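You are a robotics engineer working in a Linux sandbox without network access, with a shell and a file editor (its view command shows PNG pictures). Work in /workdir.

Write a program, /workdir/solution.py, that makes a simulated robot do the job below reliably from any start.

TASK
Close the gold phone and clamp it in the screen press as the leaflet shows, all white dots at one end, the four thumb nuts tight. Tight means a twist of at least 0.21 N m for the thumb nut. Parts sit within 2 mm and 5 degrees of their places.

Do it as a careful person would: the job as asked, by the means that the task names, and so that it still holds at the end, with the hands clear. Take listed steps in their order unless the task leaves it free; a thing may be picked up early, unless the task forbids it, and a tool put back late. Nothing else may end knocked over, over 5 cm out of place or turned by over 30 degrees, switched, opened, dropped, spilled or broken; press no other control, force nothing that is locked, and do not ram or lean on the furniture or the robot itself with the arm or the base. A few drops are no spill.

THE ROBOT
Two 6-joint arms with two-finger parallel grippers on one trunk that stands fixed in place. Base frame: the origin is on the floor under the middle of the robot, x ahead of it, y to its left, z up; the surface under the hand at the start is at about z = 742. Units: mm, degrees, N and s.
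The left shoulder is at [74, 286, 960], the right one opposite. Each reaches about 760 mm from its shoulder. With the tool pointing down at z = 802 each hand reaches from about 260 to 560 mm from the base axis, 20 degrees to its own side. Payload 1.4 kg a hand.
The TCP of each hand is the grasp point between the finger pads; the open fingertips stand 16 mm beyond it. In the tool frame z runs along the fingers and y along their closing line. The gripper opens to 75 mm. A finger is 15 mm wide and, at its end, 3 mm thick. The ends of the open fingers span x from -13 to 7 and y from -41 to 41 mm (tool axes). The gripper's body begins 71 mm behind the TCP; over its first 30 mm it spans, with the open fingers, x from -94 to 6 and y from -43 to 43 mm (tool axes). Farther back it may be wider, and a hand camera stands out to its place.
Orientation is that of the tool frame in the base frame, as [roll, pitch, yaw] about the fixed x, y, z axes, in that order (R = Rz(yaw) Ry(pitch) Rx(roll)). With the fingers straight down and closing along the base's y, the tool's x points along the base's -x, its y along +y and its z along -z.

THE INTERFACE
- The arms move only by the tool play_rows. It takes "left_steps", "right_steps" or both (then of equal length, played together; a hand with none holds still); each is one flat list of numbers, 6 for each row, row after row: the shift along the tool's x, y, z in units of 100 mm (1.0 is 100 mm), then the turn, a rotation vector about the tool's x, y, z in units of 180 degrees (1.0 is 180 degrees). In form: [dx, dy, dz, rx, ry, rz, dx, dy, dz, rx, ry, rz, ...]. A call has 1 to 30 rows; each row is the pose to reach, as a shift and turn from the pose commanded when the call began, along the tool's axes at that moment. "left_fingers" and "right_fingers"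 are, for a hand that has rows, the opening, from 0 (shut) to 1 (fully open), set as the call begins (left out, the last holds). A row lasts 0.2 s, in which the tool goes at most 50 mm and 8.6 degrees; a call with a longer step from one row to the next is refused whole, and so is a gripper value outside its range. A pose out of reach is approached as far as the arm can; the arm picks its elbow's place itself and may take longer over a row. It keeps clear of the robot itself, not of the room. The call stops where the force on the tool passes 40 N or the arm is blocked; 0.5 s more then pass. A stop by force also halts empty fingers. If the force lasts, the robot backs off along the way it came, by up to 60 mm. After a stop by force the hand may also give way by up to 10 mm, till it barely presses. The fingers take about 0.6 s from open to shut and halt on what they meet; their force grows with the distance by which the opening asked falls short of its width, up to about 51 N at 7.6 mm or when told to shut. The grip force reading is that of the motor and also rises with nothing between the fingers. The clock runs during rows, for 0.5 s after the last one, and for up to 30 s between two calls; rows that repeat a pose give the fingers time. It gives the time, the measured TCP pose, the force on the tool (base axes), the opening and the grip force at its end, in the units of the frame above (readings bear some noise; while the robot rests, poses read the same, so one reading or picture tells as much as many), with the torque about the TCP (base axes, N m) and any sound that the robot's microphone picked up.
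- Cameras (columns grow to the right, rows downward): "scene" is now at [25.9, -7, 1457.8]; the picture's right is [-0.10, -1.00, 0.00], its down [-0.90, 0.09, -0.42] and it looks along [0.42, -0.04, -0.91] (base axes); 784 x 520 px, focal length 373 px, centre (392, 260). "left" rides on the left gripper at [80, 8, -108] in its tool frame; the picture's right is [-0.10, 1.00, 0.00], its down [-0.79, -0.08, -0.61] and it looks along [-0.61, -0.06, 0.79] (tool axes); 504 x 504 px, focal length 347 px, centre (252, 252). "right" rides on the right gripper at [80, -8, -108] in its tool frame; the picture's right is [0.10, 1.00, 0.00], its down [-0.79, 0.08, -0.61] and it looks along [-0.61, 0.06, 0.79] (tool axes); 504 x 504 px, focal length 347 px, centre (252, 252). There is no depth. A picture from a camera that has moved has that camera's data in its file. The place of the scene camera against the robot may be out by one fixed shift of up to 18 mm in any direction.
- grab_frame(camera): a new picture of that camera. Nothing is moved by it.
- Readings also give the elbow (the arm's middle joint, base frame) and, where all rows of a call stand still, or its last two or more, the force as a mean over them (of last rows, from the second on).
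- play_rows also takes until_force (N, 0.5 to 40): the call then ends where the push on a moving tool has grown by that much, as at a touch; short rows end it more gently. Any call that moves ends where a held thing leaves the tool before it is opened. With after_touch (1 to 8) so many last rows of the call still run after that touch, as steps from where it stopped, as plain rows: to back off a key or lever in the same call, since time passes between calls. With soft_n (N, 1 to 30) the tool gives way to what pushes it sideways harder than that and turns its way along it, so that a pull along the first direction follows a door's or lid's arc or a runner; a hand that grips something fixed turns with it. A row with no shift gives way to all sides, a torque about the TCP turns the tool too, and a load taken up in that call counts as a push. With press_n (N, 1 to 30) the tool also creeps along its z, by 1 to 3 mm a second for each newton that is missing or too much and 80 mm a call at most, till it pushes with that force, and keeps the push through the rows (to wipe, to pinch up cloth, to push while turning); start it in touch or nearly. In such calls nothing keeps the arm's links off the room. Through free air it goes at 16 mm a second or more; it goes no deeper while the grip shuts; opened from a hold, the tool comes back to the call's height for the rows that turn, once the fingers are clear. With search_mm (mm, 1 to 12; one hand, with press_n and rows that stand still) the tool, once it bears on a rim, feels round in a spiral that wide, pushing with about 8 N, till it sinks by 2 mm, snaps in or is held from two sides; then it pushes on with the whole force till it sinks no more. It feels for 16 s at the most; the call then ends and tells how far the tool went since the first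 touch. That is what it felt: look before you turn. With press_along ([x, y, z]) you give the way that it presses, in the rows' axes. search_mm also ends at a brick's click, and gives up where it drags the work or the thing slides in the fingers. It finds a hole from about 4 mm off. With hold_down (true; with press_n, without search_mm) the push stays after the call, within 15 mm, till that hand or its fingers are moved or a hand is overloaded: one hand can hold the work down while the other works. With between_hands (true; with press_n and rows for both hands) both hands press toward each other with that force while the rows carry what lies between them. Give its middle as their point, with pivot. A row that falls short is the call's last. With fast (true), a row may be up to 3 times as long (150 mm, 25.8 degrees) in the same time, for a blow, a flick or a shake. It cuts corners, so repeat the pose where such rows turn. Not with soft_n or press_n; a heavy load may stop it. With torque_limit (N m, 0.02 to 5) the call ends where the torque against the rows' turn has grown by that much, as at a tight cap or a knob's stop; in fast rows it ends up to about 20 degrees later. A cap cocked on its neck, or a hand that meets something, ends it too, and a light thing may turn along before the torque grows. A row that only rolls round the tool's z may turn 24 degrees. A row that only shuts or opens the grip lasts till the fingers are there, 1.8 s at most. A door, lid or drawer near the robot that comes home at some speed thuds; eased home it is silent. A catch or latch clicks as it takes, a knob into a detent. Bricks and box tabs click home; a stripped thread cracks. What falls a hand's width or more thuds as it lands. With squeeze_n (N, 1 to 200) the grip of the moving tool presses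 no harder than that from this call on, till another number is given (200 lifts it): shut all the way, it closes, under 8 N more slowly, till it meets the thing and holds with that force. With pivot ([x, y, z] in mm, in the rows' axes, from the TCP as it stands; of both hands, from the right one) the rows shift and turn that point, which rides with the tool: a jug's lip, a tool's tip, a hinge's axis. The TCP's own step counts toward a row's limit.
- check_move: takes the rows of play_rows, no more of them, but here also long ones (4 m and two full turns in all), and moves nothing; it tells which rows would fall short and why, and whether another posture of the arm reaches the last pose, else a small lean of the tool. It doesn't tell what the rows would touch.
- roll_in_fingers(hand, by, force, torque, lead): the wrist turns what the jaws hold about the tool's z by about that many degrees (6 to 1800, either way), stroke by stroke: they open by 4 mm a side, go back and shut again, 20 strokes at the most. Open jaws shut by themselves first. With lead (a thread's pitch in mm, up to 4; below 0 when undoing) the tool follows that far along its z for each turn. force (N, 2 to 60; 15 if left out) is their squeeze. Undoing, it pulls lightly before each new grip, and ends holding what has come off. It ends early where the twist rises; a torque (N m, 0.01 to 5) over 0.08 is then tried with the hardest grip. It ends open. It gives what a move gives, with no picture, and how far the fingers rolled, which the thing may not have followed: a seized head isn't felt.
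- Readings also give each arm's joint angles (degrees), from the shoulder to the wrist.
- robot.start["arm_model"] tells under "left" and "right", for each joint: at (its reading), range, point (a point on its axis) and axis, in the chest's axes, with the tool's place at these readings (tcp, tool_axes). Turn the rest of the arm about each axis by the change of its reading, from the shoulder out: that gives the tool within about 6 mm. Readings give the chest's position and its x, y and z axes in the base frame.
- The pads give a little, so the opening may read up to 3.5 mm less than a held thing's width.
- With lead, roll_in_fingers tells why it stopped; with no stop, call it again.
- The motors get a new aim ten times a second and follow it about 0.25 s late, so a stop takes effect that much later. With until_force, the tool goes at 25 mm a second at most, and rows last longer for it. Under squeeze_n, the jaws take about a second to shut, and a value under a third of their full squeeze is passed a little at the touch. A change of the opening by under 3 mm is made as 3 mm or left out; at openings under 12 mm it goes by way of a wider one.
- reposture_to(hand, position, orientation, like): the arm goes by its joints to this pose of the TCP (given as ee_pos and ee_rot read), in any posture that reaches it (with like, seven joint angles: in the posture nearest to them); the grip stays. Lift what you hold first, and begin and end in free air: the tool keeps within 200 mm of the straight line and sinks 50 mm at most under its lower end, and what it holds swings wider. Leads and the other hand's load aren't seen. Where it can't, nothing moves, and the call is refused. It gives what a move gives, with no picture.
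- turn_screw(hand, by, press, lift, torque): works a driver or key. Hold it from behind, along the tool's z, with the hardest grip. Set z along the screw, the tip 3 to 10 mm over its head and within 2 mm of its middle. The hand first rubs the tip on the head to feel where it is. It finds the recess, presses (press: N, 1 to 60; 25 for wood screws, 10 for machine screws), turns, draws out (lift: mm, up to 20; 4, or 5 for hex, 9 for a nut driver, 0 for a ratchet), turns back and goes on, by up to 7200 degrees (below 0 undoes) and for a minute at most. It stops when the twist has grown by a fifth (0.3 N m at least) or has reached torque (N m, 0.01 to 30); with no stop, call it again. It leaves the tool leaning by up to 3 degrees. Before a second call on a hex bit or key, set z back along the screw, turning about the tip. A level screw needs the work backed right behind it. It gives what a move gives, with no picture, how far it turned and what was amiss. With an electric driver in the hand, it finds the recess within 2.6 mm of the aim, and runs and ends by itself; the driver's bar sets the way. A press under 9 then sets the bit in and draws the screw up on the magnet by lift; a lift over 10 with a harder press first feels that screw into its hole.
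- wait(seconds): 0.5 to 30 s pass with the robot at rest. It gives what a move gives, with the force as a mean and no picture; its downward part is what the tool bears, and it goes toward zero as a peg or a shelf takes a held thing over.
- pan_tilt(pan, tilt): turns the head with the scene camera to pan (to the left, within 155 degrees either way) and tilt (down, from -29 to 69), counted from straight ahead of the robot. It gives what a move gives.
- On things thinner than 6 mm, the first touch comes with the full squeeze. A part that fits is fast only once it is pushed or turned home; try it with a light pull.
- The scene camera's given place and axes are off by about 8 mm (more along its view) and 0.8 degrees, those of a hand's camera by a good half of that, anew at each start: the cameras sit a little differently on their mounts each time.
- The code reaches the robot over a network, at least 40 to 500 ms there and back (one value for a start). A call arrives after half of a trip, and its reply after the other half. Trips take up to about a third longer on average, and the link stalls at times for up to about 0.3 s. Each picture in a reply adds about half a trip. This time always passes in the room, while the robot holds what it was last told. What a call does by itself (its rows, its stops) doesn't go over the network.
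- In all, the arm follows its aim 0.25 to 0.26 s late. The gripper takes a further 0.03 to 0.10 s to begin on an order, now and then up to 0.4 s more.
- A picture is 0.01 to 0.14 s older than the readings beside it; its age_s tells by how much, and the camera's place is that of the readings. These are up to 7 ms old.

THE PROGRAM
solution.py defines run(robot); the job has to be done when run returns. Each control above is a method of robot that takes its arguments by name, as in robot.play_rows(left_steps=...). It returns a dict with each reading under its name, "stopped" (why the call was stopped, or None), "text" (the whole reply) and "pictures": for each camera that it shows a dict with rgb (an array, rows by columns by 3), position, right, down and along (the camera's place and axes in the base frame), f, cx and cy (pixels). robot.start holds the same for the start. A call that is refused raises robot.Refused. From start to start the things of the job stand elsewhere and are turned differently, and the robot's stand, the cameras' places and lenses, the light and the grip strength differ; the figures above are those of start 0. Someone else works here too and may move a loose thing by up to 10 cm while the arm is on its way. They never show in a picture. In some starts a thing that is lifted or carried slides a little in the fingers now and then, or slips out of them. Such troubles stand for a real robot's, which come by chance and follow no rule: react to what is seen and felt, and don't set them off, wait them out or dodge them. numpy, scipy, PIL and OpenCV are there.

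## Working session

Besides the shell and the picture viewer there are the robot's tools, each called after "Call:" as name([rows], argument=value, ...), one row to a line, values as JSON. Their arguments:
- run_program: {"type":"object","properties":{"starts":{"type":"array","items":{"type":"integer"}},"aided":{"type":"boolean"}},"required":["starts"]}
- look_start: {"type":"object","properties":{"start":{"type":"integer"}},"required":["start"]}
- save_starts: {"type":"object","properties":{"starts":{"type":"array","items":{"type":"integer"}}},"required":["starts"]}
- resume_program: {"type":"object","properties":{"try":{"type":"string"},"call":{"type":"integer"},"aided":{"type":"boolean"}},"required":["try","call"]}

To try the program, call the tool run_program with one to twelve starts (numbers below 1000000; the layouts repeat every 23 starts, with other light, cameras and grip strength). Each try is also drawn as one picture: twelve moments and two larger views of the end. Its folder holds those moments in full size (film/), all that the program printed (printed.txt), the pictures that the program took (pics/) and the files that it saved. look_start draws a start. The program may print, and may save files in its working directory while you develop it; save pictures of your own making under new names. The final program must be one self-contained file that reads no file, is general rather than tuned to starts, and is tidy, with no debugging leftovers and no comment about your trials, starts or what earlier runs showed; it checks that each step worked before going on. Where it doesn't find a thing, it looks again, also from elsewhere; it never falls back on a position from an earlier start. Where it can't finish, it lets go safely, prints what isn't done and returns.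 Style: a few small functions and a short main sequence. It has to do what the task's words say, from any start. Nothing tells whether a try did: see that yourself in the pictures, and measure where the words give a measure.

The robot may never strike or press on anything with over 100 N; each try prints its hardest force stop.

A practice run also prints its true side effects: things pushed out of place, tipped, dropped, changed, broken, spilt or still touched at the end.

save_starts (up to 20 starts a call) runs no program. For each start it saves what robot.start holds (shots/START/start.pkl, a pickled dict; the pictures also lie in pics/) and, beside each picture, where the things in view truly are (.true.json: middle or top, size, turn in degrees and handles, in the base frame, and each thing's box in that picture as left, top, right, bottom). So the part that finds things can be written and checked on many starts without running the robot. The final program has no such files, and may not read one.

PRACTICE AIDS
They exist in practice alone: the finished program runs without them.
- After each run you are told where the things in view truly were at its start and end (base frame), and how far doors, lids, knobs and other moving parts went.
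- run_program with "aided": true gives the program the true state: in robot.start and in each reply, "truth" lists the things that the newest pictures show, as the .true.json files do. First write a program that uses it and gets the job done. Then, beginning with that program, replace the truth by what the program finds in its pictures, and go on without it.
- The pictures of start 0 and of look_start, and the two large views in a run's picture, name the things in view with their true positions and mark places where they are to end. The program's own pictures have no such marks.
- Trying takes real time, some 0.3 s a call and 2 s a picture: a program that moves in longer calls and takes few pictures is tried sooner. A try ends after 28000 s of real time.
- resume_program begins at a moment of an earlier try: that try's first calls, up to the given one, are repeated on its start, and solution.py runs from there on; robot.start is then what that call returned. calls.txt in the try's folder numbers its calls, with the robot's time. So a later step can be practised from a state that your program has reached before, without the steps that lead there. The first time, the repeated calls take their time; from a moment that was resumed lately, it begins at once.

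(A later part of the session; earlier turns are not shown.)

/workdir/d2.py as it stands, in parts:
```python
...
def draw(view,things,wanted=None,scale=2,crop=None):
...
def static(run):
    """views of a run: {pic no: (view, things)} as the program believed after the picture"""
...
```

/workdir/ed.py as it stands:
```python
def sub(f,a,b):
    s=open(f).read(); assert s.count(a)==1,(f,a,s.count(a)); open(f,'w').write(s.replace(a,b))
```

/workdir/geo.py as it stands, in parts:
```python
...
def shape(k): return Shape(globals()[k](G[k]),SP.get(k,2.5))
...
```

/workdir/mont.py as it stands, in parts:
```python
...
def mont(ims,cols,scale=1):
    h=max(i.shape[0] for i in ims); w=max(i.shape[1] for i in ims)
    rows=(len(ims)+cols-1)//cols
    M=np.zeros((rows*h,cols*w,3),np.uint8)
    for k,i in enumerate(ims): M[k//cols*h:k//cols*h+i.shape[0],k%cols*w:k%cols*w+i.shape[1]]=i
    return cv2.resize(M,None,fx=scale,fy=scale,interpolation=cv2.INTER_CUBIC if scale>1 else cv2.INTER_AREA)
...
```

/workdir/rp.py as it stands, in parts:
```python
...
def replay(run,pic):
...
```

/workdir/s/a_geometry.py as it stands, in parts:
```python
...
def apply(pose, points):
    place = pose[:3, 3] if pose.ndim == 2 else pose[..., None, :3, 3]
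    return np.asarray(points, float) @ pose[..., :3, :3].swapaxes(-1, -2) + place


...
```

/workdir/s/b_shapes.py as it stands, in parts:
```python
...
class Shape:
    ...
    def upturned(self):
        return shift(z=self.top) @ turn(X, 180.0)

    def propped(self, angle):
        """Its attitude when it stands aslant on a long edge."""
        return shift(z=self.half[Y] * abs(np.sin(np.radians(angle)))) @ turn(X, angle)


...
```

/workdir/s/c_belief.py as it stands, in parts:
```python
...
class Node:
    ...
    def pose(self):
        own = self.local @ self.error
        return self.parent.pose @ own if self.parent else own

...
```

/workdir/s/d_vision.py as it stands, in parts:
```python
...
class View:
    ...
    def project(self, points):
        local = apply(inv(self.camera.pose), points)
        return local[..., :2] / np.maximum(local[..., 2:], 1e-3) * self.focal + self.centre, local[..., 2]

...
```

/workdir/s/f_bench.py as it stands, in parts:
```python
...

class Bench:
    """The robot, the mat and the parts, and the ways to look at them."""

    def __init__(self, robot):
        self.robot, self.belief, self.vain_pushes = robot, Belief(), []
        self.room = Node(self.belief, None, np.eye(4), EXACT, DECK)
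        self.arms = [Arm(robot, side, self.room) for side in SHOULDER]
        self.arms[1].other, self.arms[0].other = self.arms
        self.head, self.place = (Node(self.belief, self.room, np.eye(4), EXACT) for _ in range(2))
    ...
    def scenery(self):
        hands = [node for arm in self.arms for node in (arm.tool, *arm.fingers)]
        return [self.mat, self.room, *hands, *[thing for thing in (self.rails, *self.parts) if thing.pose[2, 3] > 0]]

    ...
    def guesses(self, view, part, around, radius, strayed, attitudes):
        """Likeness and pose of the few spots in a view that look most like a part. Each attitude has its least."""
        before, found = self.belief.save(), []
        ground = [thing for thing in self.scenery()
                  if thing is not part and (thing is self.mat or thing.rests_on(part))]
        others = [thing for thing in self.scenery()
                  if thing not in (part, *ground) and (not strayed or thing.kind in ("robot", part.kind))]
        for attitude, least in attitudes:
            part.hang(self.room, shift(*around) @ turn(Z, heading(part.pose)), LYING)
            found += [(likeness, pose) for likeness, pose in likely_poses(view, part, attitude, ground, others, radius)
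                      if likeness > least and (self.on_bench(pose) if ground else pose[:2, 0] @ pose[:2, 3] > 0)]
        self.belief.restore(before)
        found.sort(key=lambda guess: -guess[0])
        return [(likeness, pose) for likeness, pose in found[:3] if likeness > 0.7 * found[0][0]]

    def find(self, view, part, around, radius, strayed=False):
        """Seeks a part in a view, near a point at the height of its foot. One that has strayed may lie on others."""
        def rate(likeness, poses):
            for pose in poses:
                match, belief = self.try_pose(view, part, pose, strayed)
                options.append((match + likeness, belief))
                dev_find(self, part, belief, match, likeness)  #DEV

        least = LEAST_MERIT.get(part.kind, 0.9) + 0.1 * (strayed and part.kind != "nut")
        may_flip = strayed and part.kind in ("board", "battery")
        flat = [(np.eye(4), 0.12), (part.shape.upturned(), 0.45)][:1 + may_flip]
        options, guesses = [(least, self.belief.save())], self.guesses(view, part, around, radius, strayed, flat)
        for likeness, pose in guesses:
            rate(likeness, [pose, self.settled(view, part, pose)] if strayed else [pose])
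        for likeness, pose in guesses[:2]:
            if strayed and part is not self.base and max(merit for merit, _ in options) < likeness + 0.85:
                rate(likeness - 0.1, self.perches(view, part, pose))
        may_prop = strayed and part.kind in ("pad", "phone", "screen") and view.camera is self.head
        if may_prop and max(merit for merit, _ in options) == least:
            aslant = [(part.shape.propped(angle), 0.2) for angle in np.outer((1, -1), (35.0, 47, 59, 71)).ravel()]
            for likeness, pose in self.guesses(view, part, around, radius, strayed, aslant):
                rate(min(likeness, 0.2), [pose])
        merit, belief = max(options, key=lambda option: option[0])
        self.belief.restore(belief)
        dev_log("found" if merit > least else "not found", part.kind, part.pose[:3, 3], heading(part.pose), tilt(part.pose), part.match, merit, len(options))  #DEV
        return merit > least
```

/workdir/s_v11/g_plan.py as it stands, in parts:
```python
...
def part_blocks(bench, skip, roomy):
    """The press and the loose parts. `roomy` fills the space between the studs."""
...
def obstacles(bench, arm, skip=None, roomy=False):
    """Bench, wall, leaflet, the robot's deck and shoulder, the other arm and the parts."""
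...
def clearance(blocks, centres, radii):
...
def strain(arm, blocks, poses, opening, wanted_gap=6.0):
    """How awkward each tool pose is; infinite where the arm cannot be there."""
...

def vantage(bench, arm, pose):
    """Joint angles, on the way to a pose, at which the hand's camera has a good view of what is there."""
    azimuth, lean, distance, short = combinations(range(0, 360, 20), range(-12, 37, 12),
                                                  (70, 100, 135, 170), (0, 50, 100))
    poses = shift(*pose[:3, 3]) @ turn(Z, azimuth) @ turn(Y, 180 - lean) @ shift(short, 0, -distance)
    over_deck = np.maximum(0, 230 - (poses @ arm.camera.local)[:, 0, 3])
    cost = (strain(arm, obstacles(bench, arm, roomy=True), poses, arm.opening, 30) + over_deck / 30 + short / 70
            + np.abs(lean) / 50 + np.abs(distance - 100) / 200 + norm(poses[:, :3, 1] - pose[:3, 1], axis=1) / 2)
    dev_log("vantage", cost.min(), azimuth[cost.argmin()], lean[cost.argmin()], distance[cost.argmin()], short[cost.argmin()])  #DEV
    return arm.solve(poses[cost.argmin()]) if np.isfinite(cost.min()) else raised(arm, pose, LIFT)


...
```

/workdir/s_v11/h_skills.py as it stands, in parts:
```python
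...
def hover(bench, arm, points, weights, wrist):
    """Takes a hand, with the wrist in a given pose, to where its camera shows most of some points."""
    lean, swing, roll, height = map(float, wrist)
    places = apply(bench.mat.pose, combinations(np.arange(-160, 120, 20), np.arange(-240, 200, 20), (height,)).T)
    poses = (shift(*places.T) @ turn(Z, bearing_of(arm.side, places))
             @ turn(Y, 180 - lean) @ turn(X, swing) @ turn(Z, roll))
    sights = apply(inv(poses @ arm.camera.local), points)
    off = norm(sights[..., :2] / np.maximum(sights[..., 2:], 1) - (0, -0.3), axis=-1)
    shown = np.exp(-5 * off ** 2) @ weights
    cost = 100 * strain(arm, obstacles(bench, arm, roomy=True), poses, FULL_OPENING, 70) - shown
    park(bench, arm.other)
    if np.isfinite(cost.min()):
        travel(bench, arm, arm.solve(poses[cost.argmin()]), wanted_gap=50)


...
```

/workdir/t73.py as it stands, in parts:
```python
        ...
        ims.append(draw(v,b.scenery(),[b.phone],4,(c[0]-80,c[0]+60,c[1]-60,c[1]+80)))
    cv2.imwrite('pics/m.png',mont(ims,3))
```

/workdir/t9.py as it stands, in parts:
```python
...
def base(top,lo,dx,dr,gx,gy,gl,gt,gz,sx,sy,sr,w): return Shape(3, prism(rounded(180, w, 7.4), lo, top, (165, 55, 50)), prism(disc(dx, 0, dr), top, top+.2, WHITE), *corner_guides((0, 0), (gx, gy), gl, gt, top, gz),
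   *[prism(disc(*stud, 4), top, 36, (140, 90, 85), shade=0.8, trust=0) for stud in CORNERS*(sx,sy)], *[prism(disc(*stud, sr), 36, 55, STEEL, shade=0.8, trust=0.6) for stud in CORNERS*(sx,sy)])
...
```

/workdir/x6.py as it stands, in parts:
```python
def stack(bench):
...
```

Call:
run_program(starts=[148,141,144], aided=true)

```text
start 148: the program ran to its end; ended at 1947 s after 1076 calls; force stops 0; side effects: none; picture: runs/059_start148/film.png
truly, at the start (base frame, mm): screen press base middle [507.0, 141.0, 770.0], turned 59.0 degrees; pressing pad middle [236.0, 171.0, 744.0], turned -43.0 degrees; open gold phone middle [619.0, 74.0, 745.0], turned 45.0 degrees; small logic board middle [518.0, -152.0, 744.0], turned 46.0 degrees; narrow silver battery middle [473.0, -95.0, 744.0], turned -140.0 degrees; small phone screen middle [674.0, 15.0, 751.0], turned 47.0 degrees; pressing pad middle [348.0, 63.0, 744.0], turned -55.0 degrees; press plate middle [424.0, 315.0, 756.0], turned -46.0 degrees; thumb nut middle [422.0, -20.0, 749.0], turned -28.0 degrees; thumb nut middle [563.0, -6.0, 749.0], turned 127.0 degrees; thumb nut middle [548.0, -102.0, 749.0], turned 105.0 degrees; thumb nut middle [347.0, 183.0, 749.0], turned 68.0 degrees; tablet battery middle [290.0, 410.0, 745.0], turned -45.0 degrees; tablet main board middle [187.0, 364.0, 751.0], turned -45.0 degrees; tablet battery middle [233.0, 467.0, 745.0], turned -45.0 degrees; press leaflet middle [697.0, 308.0, 873.0], turned -48.0 degrees
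truly, at the end (base frame, mm): 
Stopped: not found: nut. Not done: a nut, running the nuts down, tightening the nuts

start 141: the program ran to its end; ended at 1910 s after 1112 calls; force stops 0; side effects: none; picture: runs/059_start141/film.png
truly, at the start (base frame, mm): screen press base middle [559.0, 240.0, 770.0], turned -44.0 degrees; pressing pad middle [269.0, 190.0, 744.0], turned -49.0 degrees; open gold phone middle [643.0, 99.0, 745.0], turned 43.0 degrees; small logic board middle [539.0, 36.0, 744.0], turned 117.0 degrees; narrow silver battery middle [568.0, -88.0, 744.0], turned -140.0 degrees; small phone screen middle [712.0, 46.0, 751.0], turned 43.0 degrees; pressing pad middle [402.0, 106.0, 744.0], turned 36.0 degrees; press plate middle [367.0, 298.0, 756.0], turned 47.0 degrees; thumb nut middle [451.0, 36.0, 749.0], turned -142.0 degrees; thumb nut middle [500.0, -64.0, 749.0], turned -179.0 degrees; thumb nut middle [623.0, -31.0, 749.0], turned -152.0 degrees; thumb nut middle [447.0, 216.0, 749.0], turned -28.0 degrees; shield can middle [194.0, 322.0, 744.0], turned -45.0 degrees; tablet main board middle [223.0, 400.0, 751.0], turned -45.0 degrees; tablet battery middle [325.0, 445.0, 745.0], turned -45.0 degrees; tablet battery middle [269.0, 502.0, 745.0], turned -45.0 degrees
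truly, at the end (base frame, mm): screen press base middle [559.0, 240.0, 770.0], turned -45.0 degrees; press plate middle [558.0, 240.0, 791.0], turned 135.0 degrees; thumb nut middle [641.0, 221.0, 790.0], turned -149.0 degrees; thumb nut middle [539.0, 322.0, 790.0], turned -160.0 degrees; thumb nut middle [578.0, 157.0, 790.0], turned -139.0 degrees; thumb nut middle [476.0, 258.0, 790.0], turned 152.0 degrees; tablet main board middle [223.0, 400.0, 751.0], turned -45.0 degrees; shield can middle [194.0, 322.0, 744.0], turned -45.0 degrees; tablet battery middle [269.0, 502.0, 745.0], turned -45.0 degrees; tablet battery middle [325.0, 445.0, 745.0], turned -45.0 degrees; open tablet middle [127.0, 608.0, 755.0], turned -45.0 degrees; tablet speaker middle [4.0, 527.0, 745.0], turned -45.0 degrees; tablet leaflet middle [289.0, 770.0, 873.0], turned -45.0 degrees

start 144: the program ran to its end; ended at 1729 s after 894 calls; force stops 0; side effects: none; picture: runs/059_start144/film.png
truly, at the start (base frame, mm): screen press base middle [450.0, 239.0, 770.0], turned 56.0 degrees; pressing pad middle [230.0, 230.0, 744.0], turned -45.0 degrees; open gold phone middle [617.0, 145.0, 745.0], turned 39.0 degrees; small logic board middle [691.0, 13.0, 743.0], turned -119.0 degrees; narrow silver battery middle [518.0, 101.0, 744.0], turned -52.0 degrees; small phone screen middle [674.0, 86.0, 751.0], turned 43.0 degrees; pressing pad middle [339.0, 120.0, 744.0], turned -45.0 degrees; press plate middle [368.0, 375.0, 756.0], turned 45.0 degrees; thumb nut middle [450.0, 74.0, 749.0], turned 98.0 degrees; thumb nut middle [537.0, 5.0, 749.0], turned 69.0 degrees; thumb nut middle [504.0, -41.0, 749.0], turned -158.0 degrees; thumb nut middle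 [258.0, 299.0, 749.0], turned -87.0 degrees; tablet battery middle [290.0, 481.0, 745.0], turned -45.0 degrees; tablet main board middle [187.0, 435.0, 751.0], turned -45.0 degrees; press leaflet middle [687.0, 376.0, 873.0], turned -44.0 degrees
truly, at the end (base frame, mm): screen press base middle [450.0, 239.0, 770.0], turned 56.0 degrees; pressing pad middle [450.0, 239.0, 760.0], turned 57.0 degrees; press plate middle [450.0, 240.0, 791.0], turned 56.0 degrees; thumb nut middle [452.0, 324.0, 790.0], turned 111.0 degrees; thumb nut middle [527.0, 274.0, 790.0], turned 91.0 degrees; thumb nut middle [372.0, 204.0, 790.0], turned -175.0 degrees; thumb nut middle [447.0, 154.0, 790.0], turned -134.0 degrees; tablet main board middle [187.0, 435.0, 751.0], turned -45.0 degrees; tablet battery middle [290.0, 481.0, 745.0], turned -45.0 degrees; tablet battery middle [233.0, 537.0, 745.0], turned -45.0 degrees; open tablet middle [92.0, 643.0, 755.0], turned -45.0 degrees; tablet speaker middle [-32.0, 562.0, 745.0], turned -45.0 degrees; tablet leaflet middle [254.0, 805.0, 873.0], turned -45.0 degrees
```

```bash
cd /workdir; for s in 148 141 144; do echo == $s; grep -E "TROUBLE|REVERSED|found|push|OTHER|mark" runs/059_start$s/log.txt | tail -n +14 | cut -c1-150 | head -48; done
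```

```text
== 148
[68 117s] TROUBLE the right arm: stopped in row 5 (right hand): the held thing left the tool; the commanded pose is now the measured one
[77 129s] found phone [592.24  67.01 742.  ] 45.28 0.00 0.57 0.87 37
[254 409s] TROUBLE the left arm: stopped in row 7 (left hand): the held thing left the tool; the commanded pose is now the measured one
[263 422s] found screen [360.23 111.32 742.01] 59.61 0.00 0.97 1.87 5
[306 485s] TROUBLE the left arm: stopped in row 13 (left hand): the held thing left the tool; the commanded pose is now the measured one
[315 498s] found pad [409.12 134.51 766.82] -100.37 30.62 0.94 1.65 19
[318 506s] not found pad [409.25 134.44 766.94] -100.38 30.61 0.05 1.00 39
[318 506s] TROUBLE the pad is not where it was
[325 519s] found pad [409.26 134.41 766.86] -100.45 30.62 0.93 1.63 21
[328 527s] not found pad [424.25 132.21 764.81] -116.02 31.74 0.59 1.00 39
[328 527s] TROUBLE the pad is not where it was
[334 538s] not found pad [426.17 131.34 764.23] -118.05 31.03 0.50 1.00 39
[350 566s] TROUBLE the pad was not gripped
[357 577s] found pad [399.77 134.56 758.27] -126.65 2.33 1.00 1.89 3
[357 577s] push pad left -0.72 0.76 0.00 [ 73.2  -16.15  -0.34] [15.76 52.69 -0.  ] -144.29 47.00 [-40.  22. 136. -24.  -9.  -9.]
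[363 596s] TROUBLE the pad has to be taken another way
[638 1073s] TROUBLE the left arm: stopped in row 9 (left hand): the held thing left the tool; the commanded pose is now the measured one
[647 1085s] found nut [511.03  61.32 801.98] 6.47 42.57 0.90 1.34 27
[650 1092s] not found nut [511.16  61.34 802.03] 6.46 42.57 0.09 1.15 3
[650 1092s] TROUBLE the nut is not where it was
[657 1103s] found nut [553.34  69.61 741.98] 3.00 0.00 0.80 1.33 27
[660 1110s] OTHER SIDE 0.87 0.75
[660 1110s] TROUBLE the nut is not where it was
[663 1115s] push nut right -1.74 2.17 0.00 [16.5  32.59 17.1 ] [-25.01  57.82  -0.  ] 30.33 47.00 [ 21.  69.  54.  16. -27.  68.]
[687 1159s] not found nut [555.63  70.47 757.08] 3.12 179.98 0.22 1.15 7
[690 1161s] not found nut [555.64  70.47 757.08] 3.12 179.98 0.21 1.15 7
[693 1164s] not found nut [555.64  70.47 757.08] 3.13 179.98 0.20 1.15 7
[695 1169s] not found nut [555.6   70.44 757.08] 3.14 179.98 0.04 1.15 1
[698 1178s] found nut [541.    77.38 741.98] -1.05 0.00 0.86 1.38 3
[698 1178s] MARK pushed
[698 1178s] push nut right -2.11 4.41 3.68 [29.12  3.2  -2.  ] [-48.99 -39.61  -0.  ] -101.63 35.00 [ 28.  74.  34.  38. -13.  77.]
[701 1192s] not found nut [540.99  77.41 741.98] -1.04 0.00 0.00 1.15 3
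[701 1192s] TROUBLE the nut is not where it was
[708 1202s] not found nut [541.09  79.48 741.98] -1.03 0.00 0.71 1.15 5
[711 1205s] not found nut [541.3   80.56 741.97] -1.00 0.00 0.78 1.15 7
[714 1208s] not found nut [541.63  81.34 741.97] -0.95 0.00 0.75 1.15 5
[716 1212s] not found nut [541.49  82.94 741.97] -1.04 0.01 0.86 1.15 1
[719 1220s] not found nut [541.47  82.93 741.97] -1.04 0.01 0.16 1.15 29
[722 1229s] not found nut [541.47  82.86 741.97] -1.04 0.01 0.00 1.15 3
[725 1238s] not found nut [541.44  82.91 741.97] -1.04 0.01 0.00 1.15 27
[728 1246s] not found nut [541.55  83.07 741.97] -1.02 0.01 0.85 1.15 1
[730 1249s] not found nut [541.51  83.16 741.97] -1.01 0.01 0.00 1.15 5
[732 1251s] not found nut [541.52  83.19 741.97] -1.01 0.01 0.00 1.15 7
[732 1251s] TROUBLE not found: nut
[739 1261s] not found nut [541.54  83.15 741.97] -0.98 0.01 0.75 1.15 7
[742 1264s] not found nut [541.56  83.12 741.96] -0.95 0.01 0.69 1.15 7
[745 1267s] not found nut [541.59  83.09 741.96] -0.98 0.01 0.75 1.15 5
[747 1271s] not found nut [541.66  83.15 741.96] -0.95 0.01 0.84 1.15 1
== 141
[118 189s] TROUBLE the pad does not go down
[137 220s] found pad [449.66 150.65 742.02] -12.74 0.02 1.00 1.97 3
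[137 220s] TROUBLE the pad is not where it was
[333 547s] push screen left -4.26 6.40 1.30 [ -0.01 -48.88  -1.14] [-43.95  45.14  -0.  ] 44.23 61.00 [-22.  86.  25.   8. -10. -70.]
[352 586s] found screen [695.15 133.4  742.  ] 26.84 0.00 0.89 1.61 7
[352 586s] MARK pushed
[357 599s] TROUBLE the screen has to be taken another way
== 144
[41 86s] TROUBLE the left arm: stopped in row 9 (left hand): the held thing left the tool; the commanded pose is now the measured one
[50 100s] found pad [344.71 164.4  758.44] -19.94 14.72 1.00 1.85 19
[126 234s] push board left -3.21 5.48 0.00 [-24.03  20.33  -0.97] [-51.92 -18.15  -0.  ] -120.97 61.00 [-28.  84.  29.   7.  -7.  63.]
[144 274s] found board [661.96  28.3  742.05] -146.32 1.20 0.77 0.98 27
[144 274s] MARK pushed
[144 274s] push board left -7.49 8.75 0.00 [-30.19  25.42  -1.28] [-62.62   6.93  -0.  ] -146.56 54.00 [-24.  82.  28.  20.  18.  80.]
[162 322s] found board [629.59  35.39 742.07] -175.63 0.00 0.72 1.09 55
[162 322s] MARK pushed
[162 322s] push board right -6.88 7.78 0.00 [-33.64   6.84  -2.  ] [-60.67  16.97  -0.  ] -143.68 54.00 [ 32.  68.  53.  -3.   3. -40.]
[165 340s] TROUBLE the board has to be taken another way
[168 345s] push board right -7.35 8.07 0.00 [-30.17  25.39  -2.  ] [-55.86  29.13  -0.  ] -167.78 54.00 [ 31.  67.  55.  -4.   3. -40.]
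[187 387s] found board [601.66  41.57 742.  ] -166.75 0.00 0.68 1.03 55
[187 387s] MARK pushed
[267 532s] push screen left -2.54 4.41 1.83 [  6.84 -47.66  -1.53] [-55.23  30.32  -0.  ] 30.91 54.00 [-23.  76.  38.  17. -23. -81.]
[282 568s] found screen [626.52 127.76 742.  ] 38.47 0.00 0.97 1.80 5
[282 568s] MARK pushed
```

View /workdir/runs/059_start148/film.png

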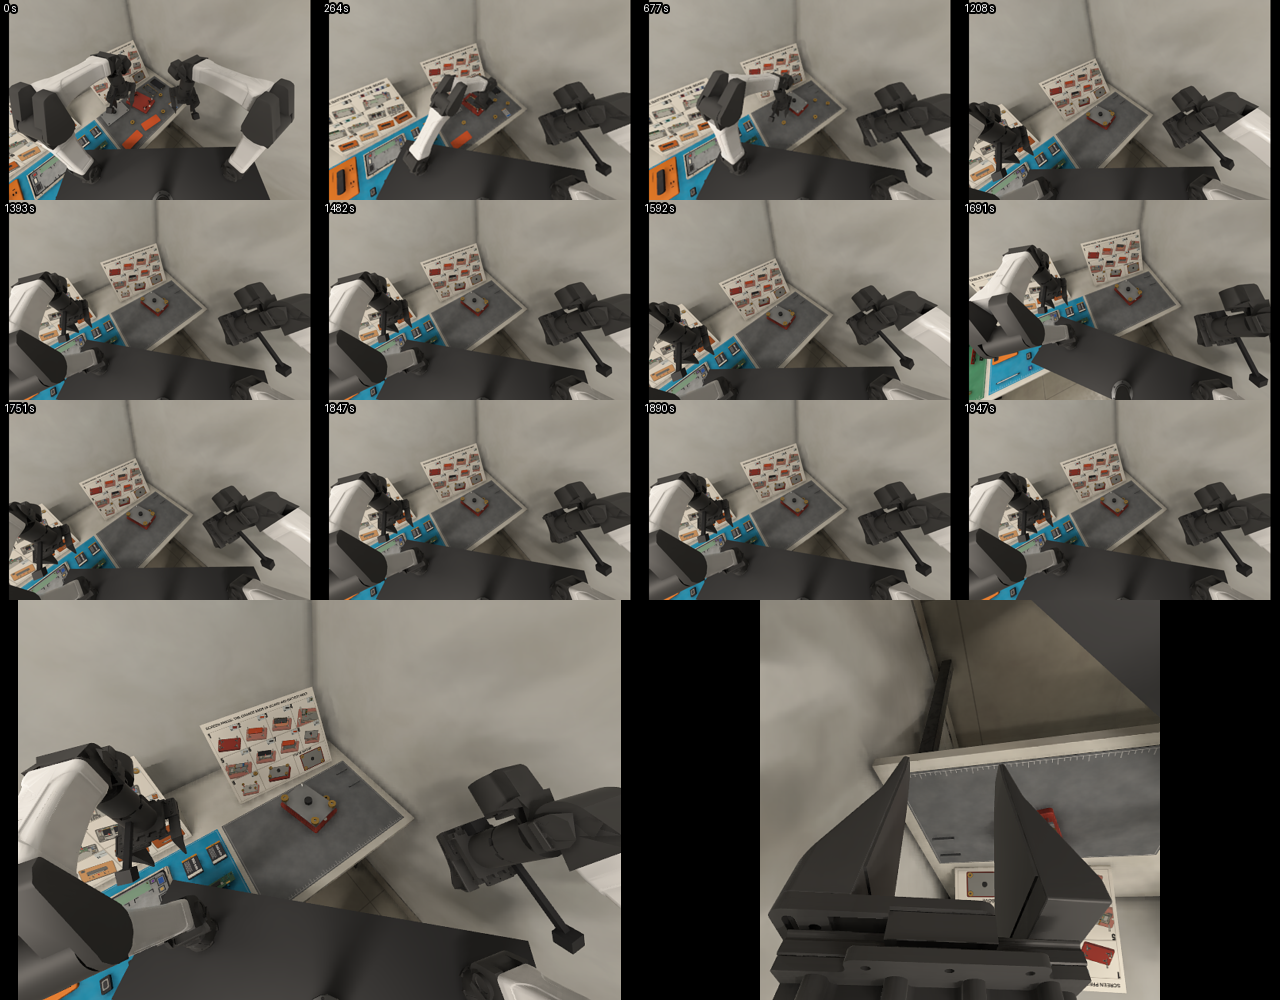

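```bash
cd /workdir && cat > t75.py <<'E'
from rp import *
import rp
run='059_start148'; g=static(run); ims=[]
for pic in g.keys:
    v0=g.raw[pic][0]
    if 640<v0['call']<735:
        b,v,tr=replay(run,pic); nut=[p for p in b.parts if p.kind=='nut' and p.parent is b.room][0]
        T=[t for t in tr if 'nut' in t['name'] and t['centre'][2]<785]
        print(pic,v0['call'],nut.pose[:3,3],round(nut.match,2),round(nut.seen),b.base.pose[:2,3],[(t['centre'],t['tilt']) for t in T])
        if v.camera is b.head:
            c=v.project(nut.pose[:3,3])[0].astype(int); im=draw(v,b.scenery(),[nut],4,(c[0]-42,c[0]+42,c[1]-42,c[1]+42))
        else: im=cv2.resize(draw(v,b.scenery(),[nut],1)[::-1,::-1],(336,336),interpolation=cv2.INTER_AREA)
        cv2.putText(im,str(v0['call']),(4,16),0,.6,(0,255,255),2); ims.append(im)
cv2.imwrite('pics/m.png',mont(ims,5))
E
python3 t75.py
```

```text
129 647 [511.03  61.32 801.98] 0.9 20 [495.5  143.55] []
130 650 [511.03  61.34 801.94] 0.04 52 [494.99 141.82] []
131 657 [553.34  69.61 741.98] 0.8 21 [495.62 143.54] []
132 660 [551.12  72.06 741.97] 0.75 35 [495.54 143.47] []
133 667 [554.99  69.55 757.05] 0.94 67 [494.77 142.93] []
134 670 [555.63  70.48 757.08] 0.82 88 [495.25 143.53] []
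135 687 [555.63  70.47 757.08] 0.22 23 [495.23 143.52] [([557.0, 80.0, 749.0], 180)]
136 690 [555.64  70.47 757.08] 0.21 23 [495.22 143.51] [([557.0, 80.0, 749.0], 180)]
137 693 [555.64  70.47 757.08] 0.2 24 [495.21 143.5 ] [([557.0, 80.0, 749.0], 180)]
138 695 [555.6   70.44 757.08] 0.04 59 [495.17 143.45] [([557.0, 80.0, 749.0], 180)]
139 698 [541.    77.38 741.98] 0.86 61 [495.1  143.42] [([557.0, 80.0, 749.0], 180)]
140 701 [540.99  77.41 741.98] 0.0 3 [495.07 143.46] [([557.0, 80.0, 749.0], 180)]
141 708 [541.09  79.48 741.98] 0.71 9 [495.05 143.44] [([557.0, 80.0, 749.0], 180)]
142 711 [541.3   80.56 741.97] 0.78 8 [495.05 143.41] [([557.0, 80.0, 749.0], 180)]
143 714 [541.63  81.34 741.97] 0.75 10 [495.03 143.4 ] [([557.0, 80.0, 749.0], 180)]
144 716 [541.49  82.94 741.97] 0.86 13 [495.04 143.37] [([557.0, 80.0, 749.0], 180)]
145 719 [541.47  82.93 741.97] 0.16 53 [495.02 143.36] [([557.0, 80.0, 749.0], 180)]
146 722 [541.47  82.86 741.97] 0.0 0 [495.01 143.27] [([557.0, 80.0, 749.0], 180)]
147 725 [541.44  82.91 741.97] 0.0 0 [494.98 143.32] [([557.0, 80.0, 749.0], 180)]
148 728 [541.55  83.07 741.97] 0.85 12 [495.   143.29] [([557.0, 80.0, 749.0], 180)]
149 730 [541.51  83.16 741.97] 0.0 0 [495.03 143.37] [([557.0, 80.0, 749.0], 180)]
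150 732 [541.52  83.19 741.97] 0.0 0 [495.03 143.4 ] [([557.0, 80.0, 749.0], 180)]
```

View /workdir/pics/m.png

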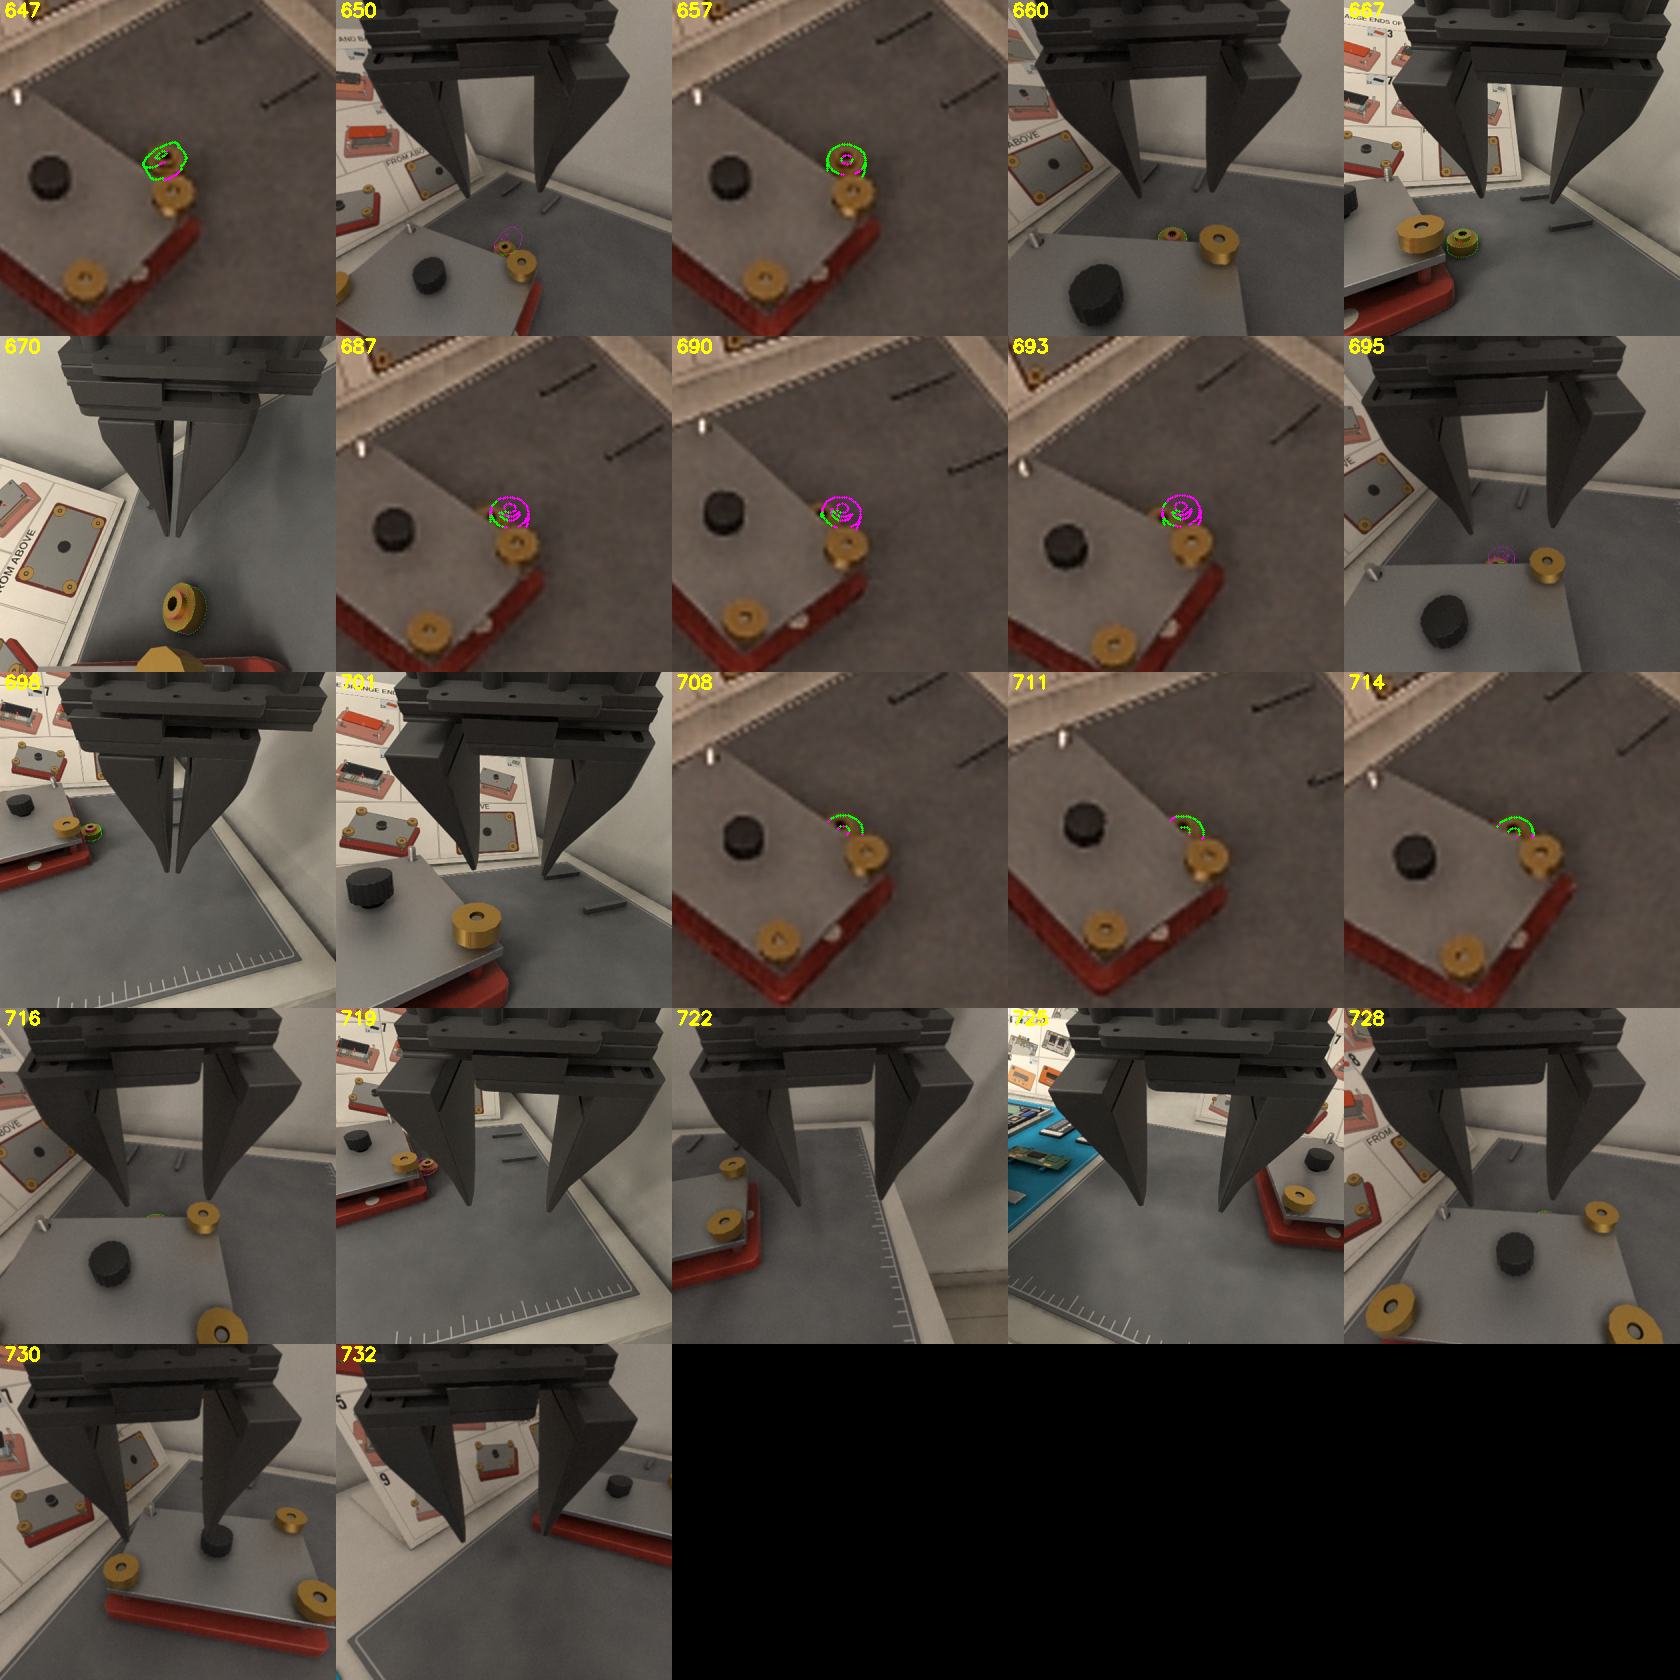

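```bash
cd /workdir && python3 - <<'E'
from ed import sub
sub('s/g_plan.py','''def vantage(bench, arm, pose):''','''def screened(bench, cameras, point):
    """Whether the press stands between each camera and a point beside it."""
    press = part_blocks(bench, None, roomy=True)[:1]
    lines = point + (cameras[:, None, :3, 3] - point) * np.linspace(0, 0.6, 16)[:, None]
    return (clearance(press, lines, 0) < -2) & (clearance(press, point[None], 0) > 0)


def vantage(bench, arm, pose):''')
sub('s/g_plan.py','''    over_deck = np.maximum(0, 230 - (poses @ arm.camera.local)[:, 0, 3])
    cost = (strain(arm, obstacles(bench, arm, roomy=True), poses, arm.opening, 30) + over_deck / 30 + short / 70
''','''    cameras = poses @ arm.camera.local
    blind = np.maximum(0, 230 - cameras[:, 0, 3]) / 30 + 3 * screened(bench, cameras, apply(pose, (0, 0, 16)))
    cost = (strain(arm, obstacles(bench, arm, roomy=True), poses, arm.opening, 30) + blind + short / 70
''')
sub('s/h_skills.py','''    sights = apply(inv(poses @ arm.camera.local), points)
''','''    cameras = poses @ arm.camera.local
    sights, hidden = apply(inv(cameras), points), np.stack([screened(bench, cameras, point) for point in points], 1)
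''')
sub('s/h_skills.py','''    shown = np.exp(-5 * off ** 2) @ weights''','''    shown = np.exp(-5 * off ** 2) * ~hidden @ weights''')
sub('s/f_bench.py','''        may_flip = strayed and part.kind in ("board", "battery")
''','''        from_head = view.camera is self.head
        may_flip = strayed and (part.kind in ("board", "battery") or (part.kind == "nut" and not from_head))
''')
sub('s/f_bench.py','''part.kind in ("pad", "phone", "screen") and view.camera is self.head
''','''part.kind in ("pad", "phone", "screen") and from_head
''')
E
sed -n '/def find/,$p' s/f_bench.py; grep -n "def dev_resume" -A28 devhead.py; ls runs/059_start148 | tr '\n' ' '; cat resume.txt 2>/dev/null
```

```text
    def find(self, view, part, around, radius, strayed=False):
        """Seeks a part in a view, near a point at the height of its foot. One that has strayed may lie on others."""
        def rate(likeness, poses):
            for pose in poses:
                match, belief = self.try_pose(view, part, pose, strayed)
                options.append((match + likeness, belief))
                dev_find(self, part, belief, match, likeness)  #DEV

        least = LEAST_MERIT.get(part.kind, 0.9) + 0.1 * (strayed and part.kind != "nut")
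        from_head = view.camera is self.head
        may_flip = strayed and (part.kind in ("board", "battery") or (part.kind == "nut" and not from_head))
        flat = [(np.eye(4), 0.12), (part.shape.upturned(), 0.45)][:1 + may_flip]
        options, guesses = [(least, self.belief.save())], self.guesses(view, part, around, radius, strayed, flat)
        for likeness, pose in guesses:
            rate(likeness, [pose, self.settled(view, part, pose)] if strayed else [pose])
        for likeness, pose in guesses[:2]:
            if strayed and part is not self.base and max(merit for merit, _ in options) < likeness + 0.85:
                rate(likeness - 0.1, self.perches(view, part, pose))
        may_prop = strayed and part.kind in ("pad", "phone", "screen") and from_head
        if may_prop and max(merit for merit, _ in options) == least:
            aslant = [(part.shape.propped(angle), 0.2) for angle in np.outer((1, -1), (35.0, 47, 59, 71)).ravel()]
            for likeness, pose in self.guesses(view, part, around, radius, strayed, aslant):
                rate(min(likeness, 0.2), [pose])
        merit, belief = max(options, key=lambda option: option[0])
        self.belief.restore(belief)
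        dev_log("found" if merit > least else "not found", part.kind, part.pose[:3, 3], heading(part.pose), tilt(part.pose), part.match, merit, len(options))  #DEV
        return merit > least
48:def dev_resume(bench, steps):
49-    if not bench.robot.start.get('time_s'): return False
50-    path, skip, count = eval(open('/workdir/resume.txt').read())[int(__import__('re').search(r'start(\d+)', _os.getcwd()).group(1))]; path = '/workdir/runs/%s/mark_%s.pkl' % tuple(path.split(':'))
51-    dev_load(bench, _pk.load(open(path, 'rb')))
52-    del steps[:len(steps) - _DEV['left'] + int(skip)]
53-    for arm in bench.arms: arm.adrift = arm.side in (bench.robot._r.start.get('stopped') or '')
54-    _DEV['cut'] = max(0, len(steps) - count); del steps[count:]
55-    for part in bench.parts:
56-        if any(part.parent is arm.tool for arm in bench.arms): recover(bench, part)
57-    return True
58-
59-def dev_truth(robot, nut):
60-    A = robot.last.get('truth') or []
61-    T = [t for t in A if t['name'] == 'thumb nut']
62-    if not T: return ''
63-    t = min(T, key=lambda t: norm(nut.pose[:2, 3] - t['centre'][:2]))
64-    return 'true yaw %d z %d %s' % (t['yaw'], t['centre'][2], t['foot_top_z']) + ''.join(' plate %s %d %s' % (p['centre'][:2], p['yaw'], p['foot_top_z']) for p in A if p['name'] == 'press plate')
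65-
66-
67-def dev_fault(bench, arm, part):
68-    start = int(_os.getcwd().split('start')[-1]); key = 'fault%d' % bench.parts.index(part)
69-    plan = eval(open('/workdir/faults.txt').read()).get(start, '')
70-    if part.kind not in plan or _DEV.get(key): return
71-    _DEV[key] = 1; rng = np.random.default_rng([start, bench.parts.index(part)])
72-    off = rng.uniform(-35, 35, 2) + (bench.base.pose[:2, 3] - part.pose[:2, 3]) * 0.3
73-    arm.follow([arm.solve(shift(z=15) @ arm.tool.pose), arm.solve(shift(*off, 20) @ arm.tool.pose @ turn(Z, rng.uniform(-20, 20)))])
74-    arm.grip(75); arm.rest(); dev_log('FAULT', part.kind, off)
75-
76-
calls.pkl calls.txt film film.png log.txt mark_1038.pkl mark_1041.pkl mark_1072.pkl mark_1076.pkl mark_126.pkl mark_174.pkl mark_221.pkl mark_254.pkl mark_291.pkl mark_30.pkl mark_306.pkl mark_318.pkl mark_328.pkl mark_350.pkl mark_363.pkl mark_386.pkl mark_419.pkl mark_451.pkl mark_480.pkl mark_514.pkl mark_55.pkl mark_555.pkl mark_589.pkl mark_622.pkl mark_638.pkl mark_650.pkl mark_660.pkl mark_68.pkl mark_698.pkl mark_701.pkl mark_732.pkl mark_753.pkl mark_774.pkl mark_795.pkl mark_816.pkl mark_837.pkl mark_858.pkl mark_905.pkl mark_908.pkl mark_939.pkl mark_970.pkl mark_991.pkl pics printed.txt solution.py views.pkl {}
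```

```bash
cd /workdir && python3 - <<'E'
from ed import sub
sub('s/f_bench.py','''        from_head = view.camera is self.head
        may_flip = strayed and (part.kind in ("board", "battery") or (part.kind == "nut" and not from_head))
        flat = [(np.eye(4), 0.12), (part.shape.upturned(), 0.45)][:1 + may_flip]
''','''        flat, aslant = attitudes_of(part, strayed, from_head=view.camera is self.head)
''')
sub('s/f_bench.py','''        may_prop = strayed and part.kind in ("pad", "phone", "screen") and from_head
        if may_prop and max(merit for merit, _ in options) == least:
            aslant = [(part.shape.propped(angle), 0.2) for angle in np.outer((1, -1), (35.0, 47, 59, 71)).ravel()]
''','''        if max(merit for merit, _ in options) == least:
''')
sub('s/f_bench.py','''class Bench:''','''def attitudes_of(part, strayed, from_head):
    """The ways in which a part may lie flat and those in which it may stand aslant, each with its least likeness."""
    may_flip = strayed and (part.kind in ("board", "battery") or (part.kind == "nut" and not from_head))
    may_prop = strayed and part.kind in ("pad", "phone", "screen") and from_head
    return ([(np.eye(4), 0.12), (part.shape.upturned(), 0.45)][:1 + may_flip],
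            [(part.shape.propped(way * angle), 0.2) for way in (1.0, -1.0) for angle in (35, 47, 59, 71) if may_prop])


class Bench:''')
sub('s/f_bench.py','''that look most like a part. Each attitude has its least."""''','''that look most like a part in one of these attitudes."""''')
E
grep -n "def dev_load" -A8 devhead.py; sed -n '/^class Arm/,/def frames/p' s/e_arm.py; grep -n "def renew_aim" -A14 s/e_arm.py;  grep -n "def rest" -A6 s/e_arm.py; sed -n 96,112p runs/058_start148/calls.txt; grep MARK runs/059_start148/log.txt | head -3
echo "{148:('059_start148:660',0,1)}" > resume.txt; python3 build.py
```

```text
18:def dev_load(bench, s):
19-    N = bench.belief.nodes
20-    bench.belief.cov = s['cov'].copy()
21-    for n, (p, l, e) in zip(N, s['nodes']): n.parent, n.local, n.error = (None if p is None else N[p]), l, e
22-    for n, w in zip(N, s.get('wound', [])): n.wound = w
23-    for a, d in zip(bench.arms, s['arms']): a.__dict__.update(d)
24-    _DEV.update(s['dev'])
25-def dev_mark(bench, name):
26-    dev_log('MARK', name)
class Arm:
    """One arm: its readings, its learnt errors and its basic moves."""

    def __init__(self, robot, side, room):
        self.robot, self.side, self.links, self.other = robot, side, [], None
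        self.hold, self.weight, self.own_twist = np.eye(4), 0.0, 0.09
        joint_sigmas = [(0.3, 0.3, 0.3, *(0.1 + sigma * np.eye(3)[axis])) for axis, sigma in zip(AXES, JOINT_SIGMAS)]
        for sigma in ((6, 6, 6, 0.7, 0.7, 0.7), *joint_sigmas, SLACK):
            self.links.append(Node(room.belief, (self.links or [room])[-1], np.eye(4), sigma))
        self.tool = self.links[-1]
        self.tool.shape = PALM
        self.fingers = [Node(room.belief, self.tool, np.eye(4), (0.1, 0.15, 0.1, 0.1, 0.1, 0.1), FINGERS[way])
                        for way in (1, -1)]
        self.read(robot.start)
        mount = inv(self.measured) @ camera_pose(robot.start["pictures"][side])
        self.camera = Node(room.belief, self.tool, mount, (3, 3, 5, 0.4, 0.4, 0.4))
        self.command, self.pictured, self.adrift = self.measured, self.joints, False

    def read(self, reply):
        axes = Rotation.from_euler("xyz", reply[self.side + "_ee_rot"], degrees=True).as_matrix()
        self.measured = from_axes(axes, reply[self.side + "_ee_pos"])
        self.joints = joints_for(self.side, self.measured)
        self.opening = reply[self.side + "_gripper_width"]
        self.twist = reply[self.side + "_torque"][2] - self.own_twist
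        for link, step in zip(self.links, self.steps(self.joints)):
            link.local = step
        for node, way in zip(self.fingers, (1, -1)):
            node.local = shift(y=way * self.opening / 2)

    @property
    def aim(self):
        return joints_for(self.side, self.command)

    @property
    def offsets(self):
        return np.array([to_twist(link.error)[3 + axis] for link, axis in zip(self.links[1:], AXES)])

    def lost_reach(self, joints):
        """Near full stretch, the errors of the joints cost some reach."""
        stretch = 1 / np.sin(np.radians(np.maximum(joints[..., 2], LEAST_BEND) / 2))
        return 0.0073 * (stretch * self.offsets[1:4].sum()) ** 2

    def steps(self, joints):
        return link_steps(self.side, joints, FOREARM - self.lost_reach(joints))

    def frames(self, joints):
91:    def renew_aim(self):
92-        """Sends the arm to where it is, which makes its aim known again."""
93-        reply = self.robot.wait(seconds=1)
94-        self.read(reply)
95-        self.command, self.adrift = self.measured, False
96-        position, orientation, like = (reply[f"{self.side}_{name}"] for name in ("ee_pos", "ee_rot", "joint angles"))
97-        with contextlib.suppress(self.robot.Refused):
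98-            reply = self.robot.reposture_to(hand=self.side, position=position, orientation=orientation, like=like)
99-            self.arrive(reply, self.command)
100-
101-    def play(self, path, **options):
102-        """Plays joint angles as rows."""
103-        poses = tool_pose(self.side, np.clip(path, JOINT_LOW - 3, JOINT_HIGH + 2))
104-        for first in range(0, len(poses), 30):
105-            part = poses[first:first + 30]
78:    def rest(self):
79-        self.read(self.robot.wait(seconds=0.5))
80-
81-    def arrive(self, reply, command):
82-        """Takes in the reply to a move. After a stop, the robot's aim is only roughly known."""
83-        self.read(reply)
84-        self.command = command
96 161.8 s wait
97 164.5 s play_rows
98 165.6 s play_rows
99 167.2 s wait
100 168.0 s reposture_to
101 172.8 s play_rows
102 173.9 s pan_tilt
103 175.0 s wait
104 175.1 s grab_frame
105 181.6 s pan_tilt
106 182.6 s wait
107 182.7 s grab_frame
108 189.5 s pan_tilt
109 190.6 s wait
110 190.7 s grab_frame
111 199.9 s play_rows
112 200.0 s grab_frame
[30 58s] MARK calibrated
[55 92s] MARK pad
[68 117s] MARK trouble
```

Call:
resume_program(try="059_start148", call=660, aided=true)

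```text
start 148: the program ran to its end; ended at 1571 s after 197 calls; force stops 0; side effects: none; picture: runs/060_start148/film.png
truly, at the start (base frame, mm): screen press base middle [507.0, 141.0, 770.0], turned 59.0 degrees; pressing pad middle [236.0, 171.0, 744.0], turned -43.0 degrees; open gold phone middle [619.0, 74.0, 745.0], turned 45.0 degrees; small logic board middle [518.0, -152.0, 744.0], turned 46.0 degrees; narrow silver battery middle [473.0, -95.0, 744.0], turned -140.0 degrees; small phone screen middle [674.0, 15.0, 751.0], turned 47.0 degrees; pressing pad middle [348.0, 63.0, 744.0], turned -55.0 degrees; press plate middle [424.0, 315.0, 756.0], turned -46.0 degrees; thumb nut middle [422.0, -20.0, 749.0], turned -28.0 degrees; thumb nut middle [563.0, -6.0, 749.0], turned 127.0 degrees; thumb nut middle [548.0, -102.0, 749.0], turned 105.0 degrees; thumb nut middle [347.0, 183.0, 749.0], turned 68.0 degrees; tablet battery middle [290.0, 410.0, 745.0], turned -45.0 degrees; tablet main board middle [187.0, 364.0, 751.0], turned -45.0 degrees; tablet battery middle [233.0, 467.0, 745.0], turned -45.0 degrees; press leaflet middle [697.0, 308.0, 873.0], turned -48.0 degrees
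truly, at the end (base frame, mm): screen press base middle [507.0, 141.0, 770.0], turned 59.0 degrees; press plate middle [506.0, 141.0, 791.0], turned -122.0 degrees; thumb nut middle [508.0, 56.0, 792.0], turned 136.0 degrees; thumb nut middle [431.0, 103.0, 792.0], turned 150.0 degrees; thumb nut middle [506.0, 226.0, 792.0], turned 84.0 degrees; tablet main board middle [187.0, 364.0, 751.0], turned -45.0 degrees; tablet battery middle [233.0, 467.0, 745.0], turned -45.0 degrees; tablet battery middle [290.0, 410.0, 745.0], turned -45.0 degrees; open tablet middle [92.0, 573.0, 755.0], turned -45.0 degrees; tablet leaflet middle [254.0, 734.0, 873.0], turned -45.0 degrees
Stopped: the nut is not where it was. Not done: a nut
```

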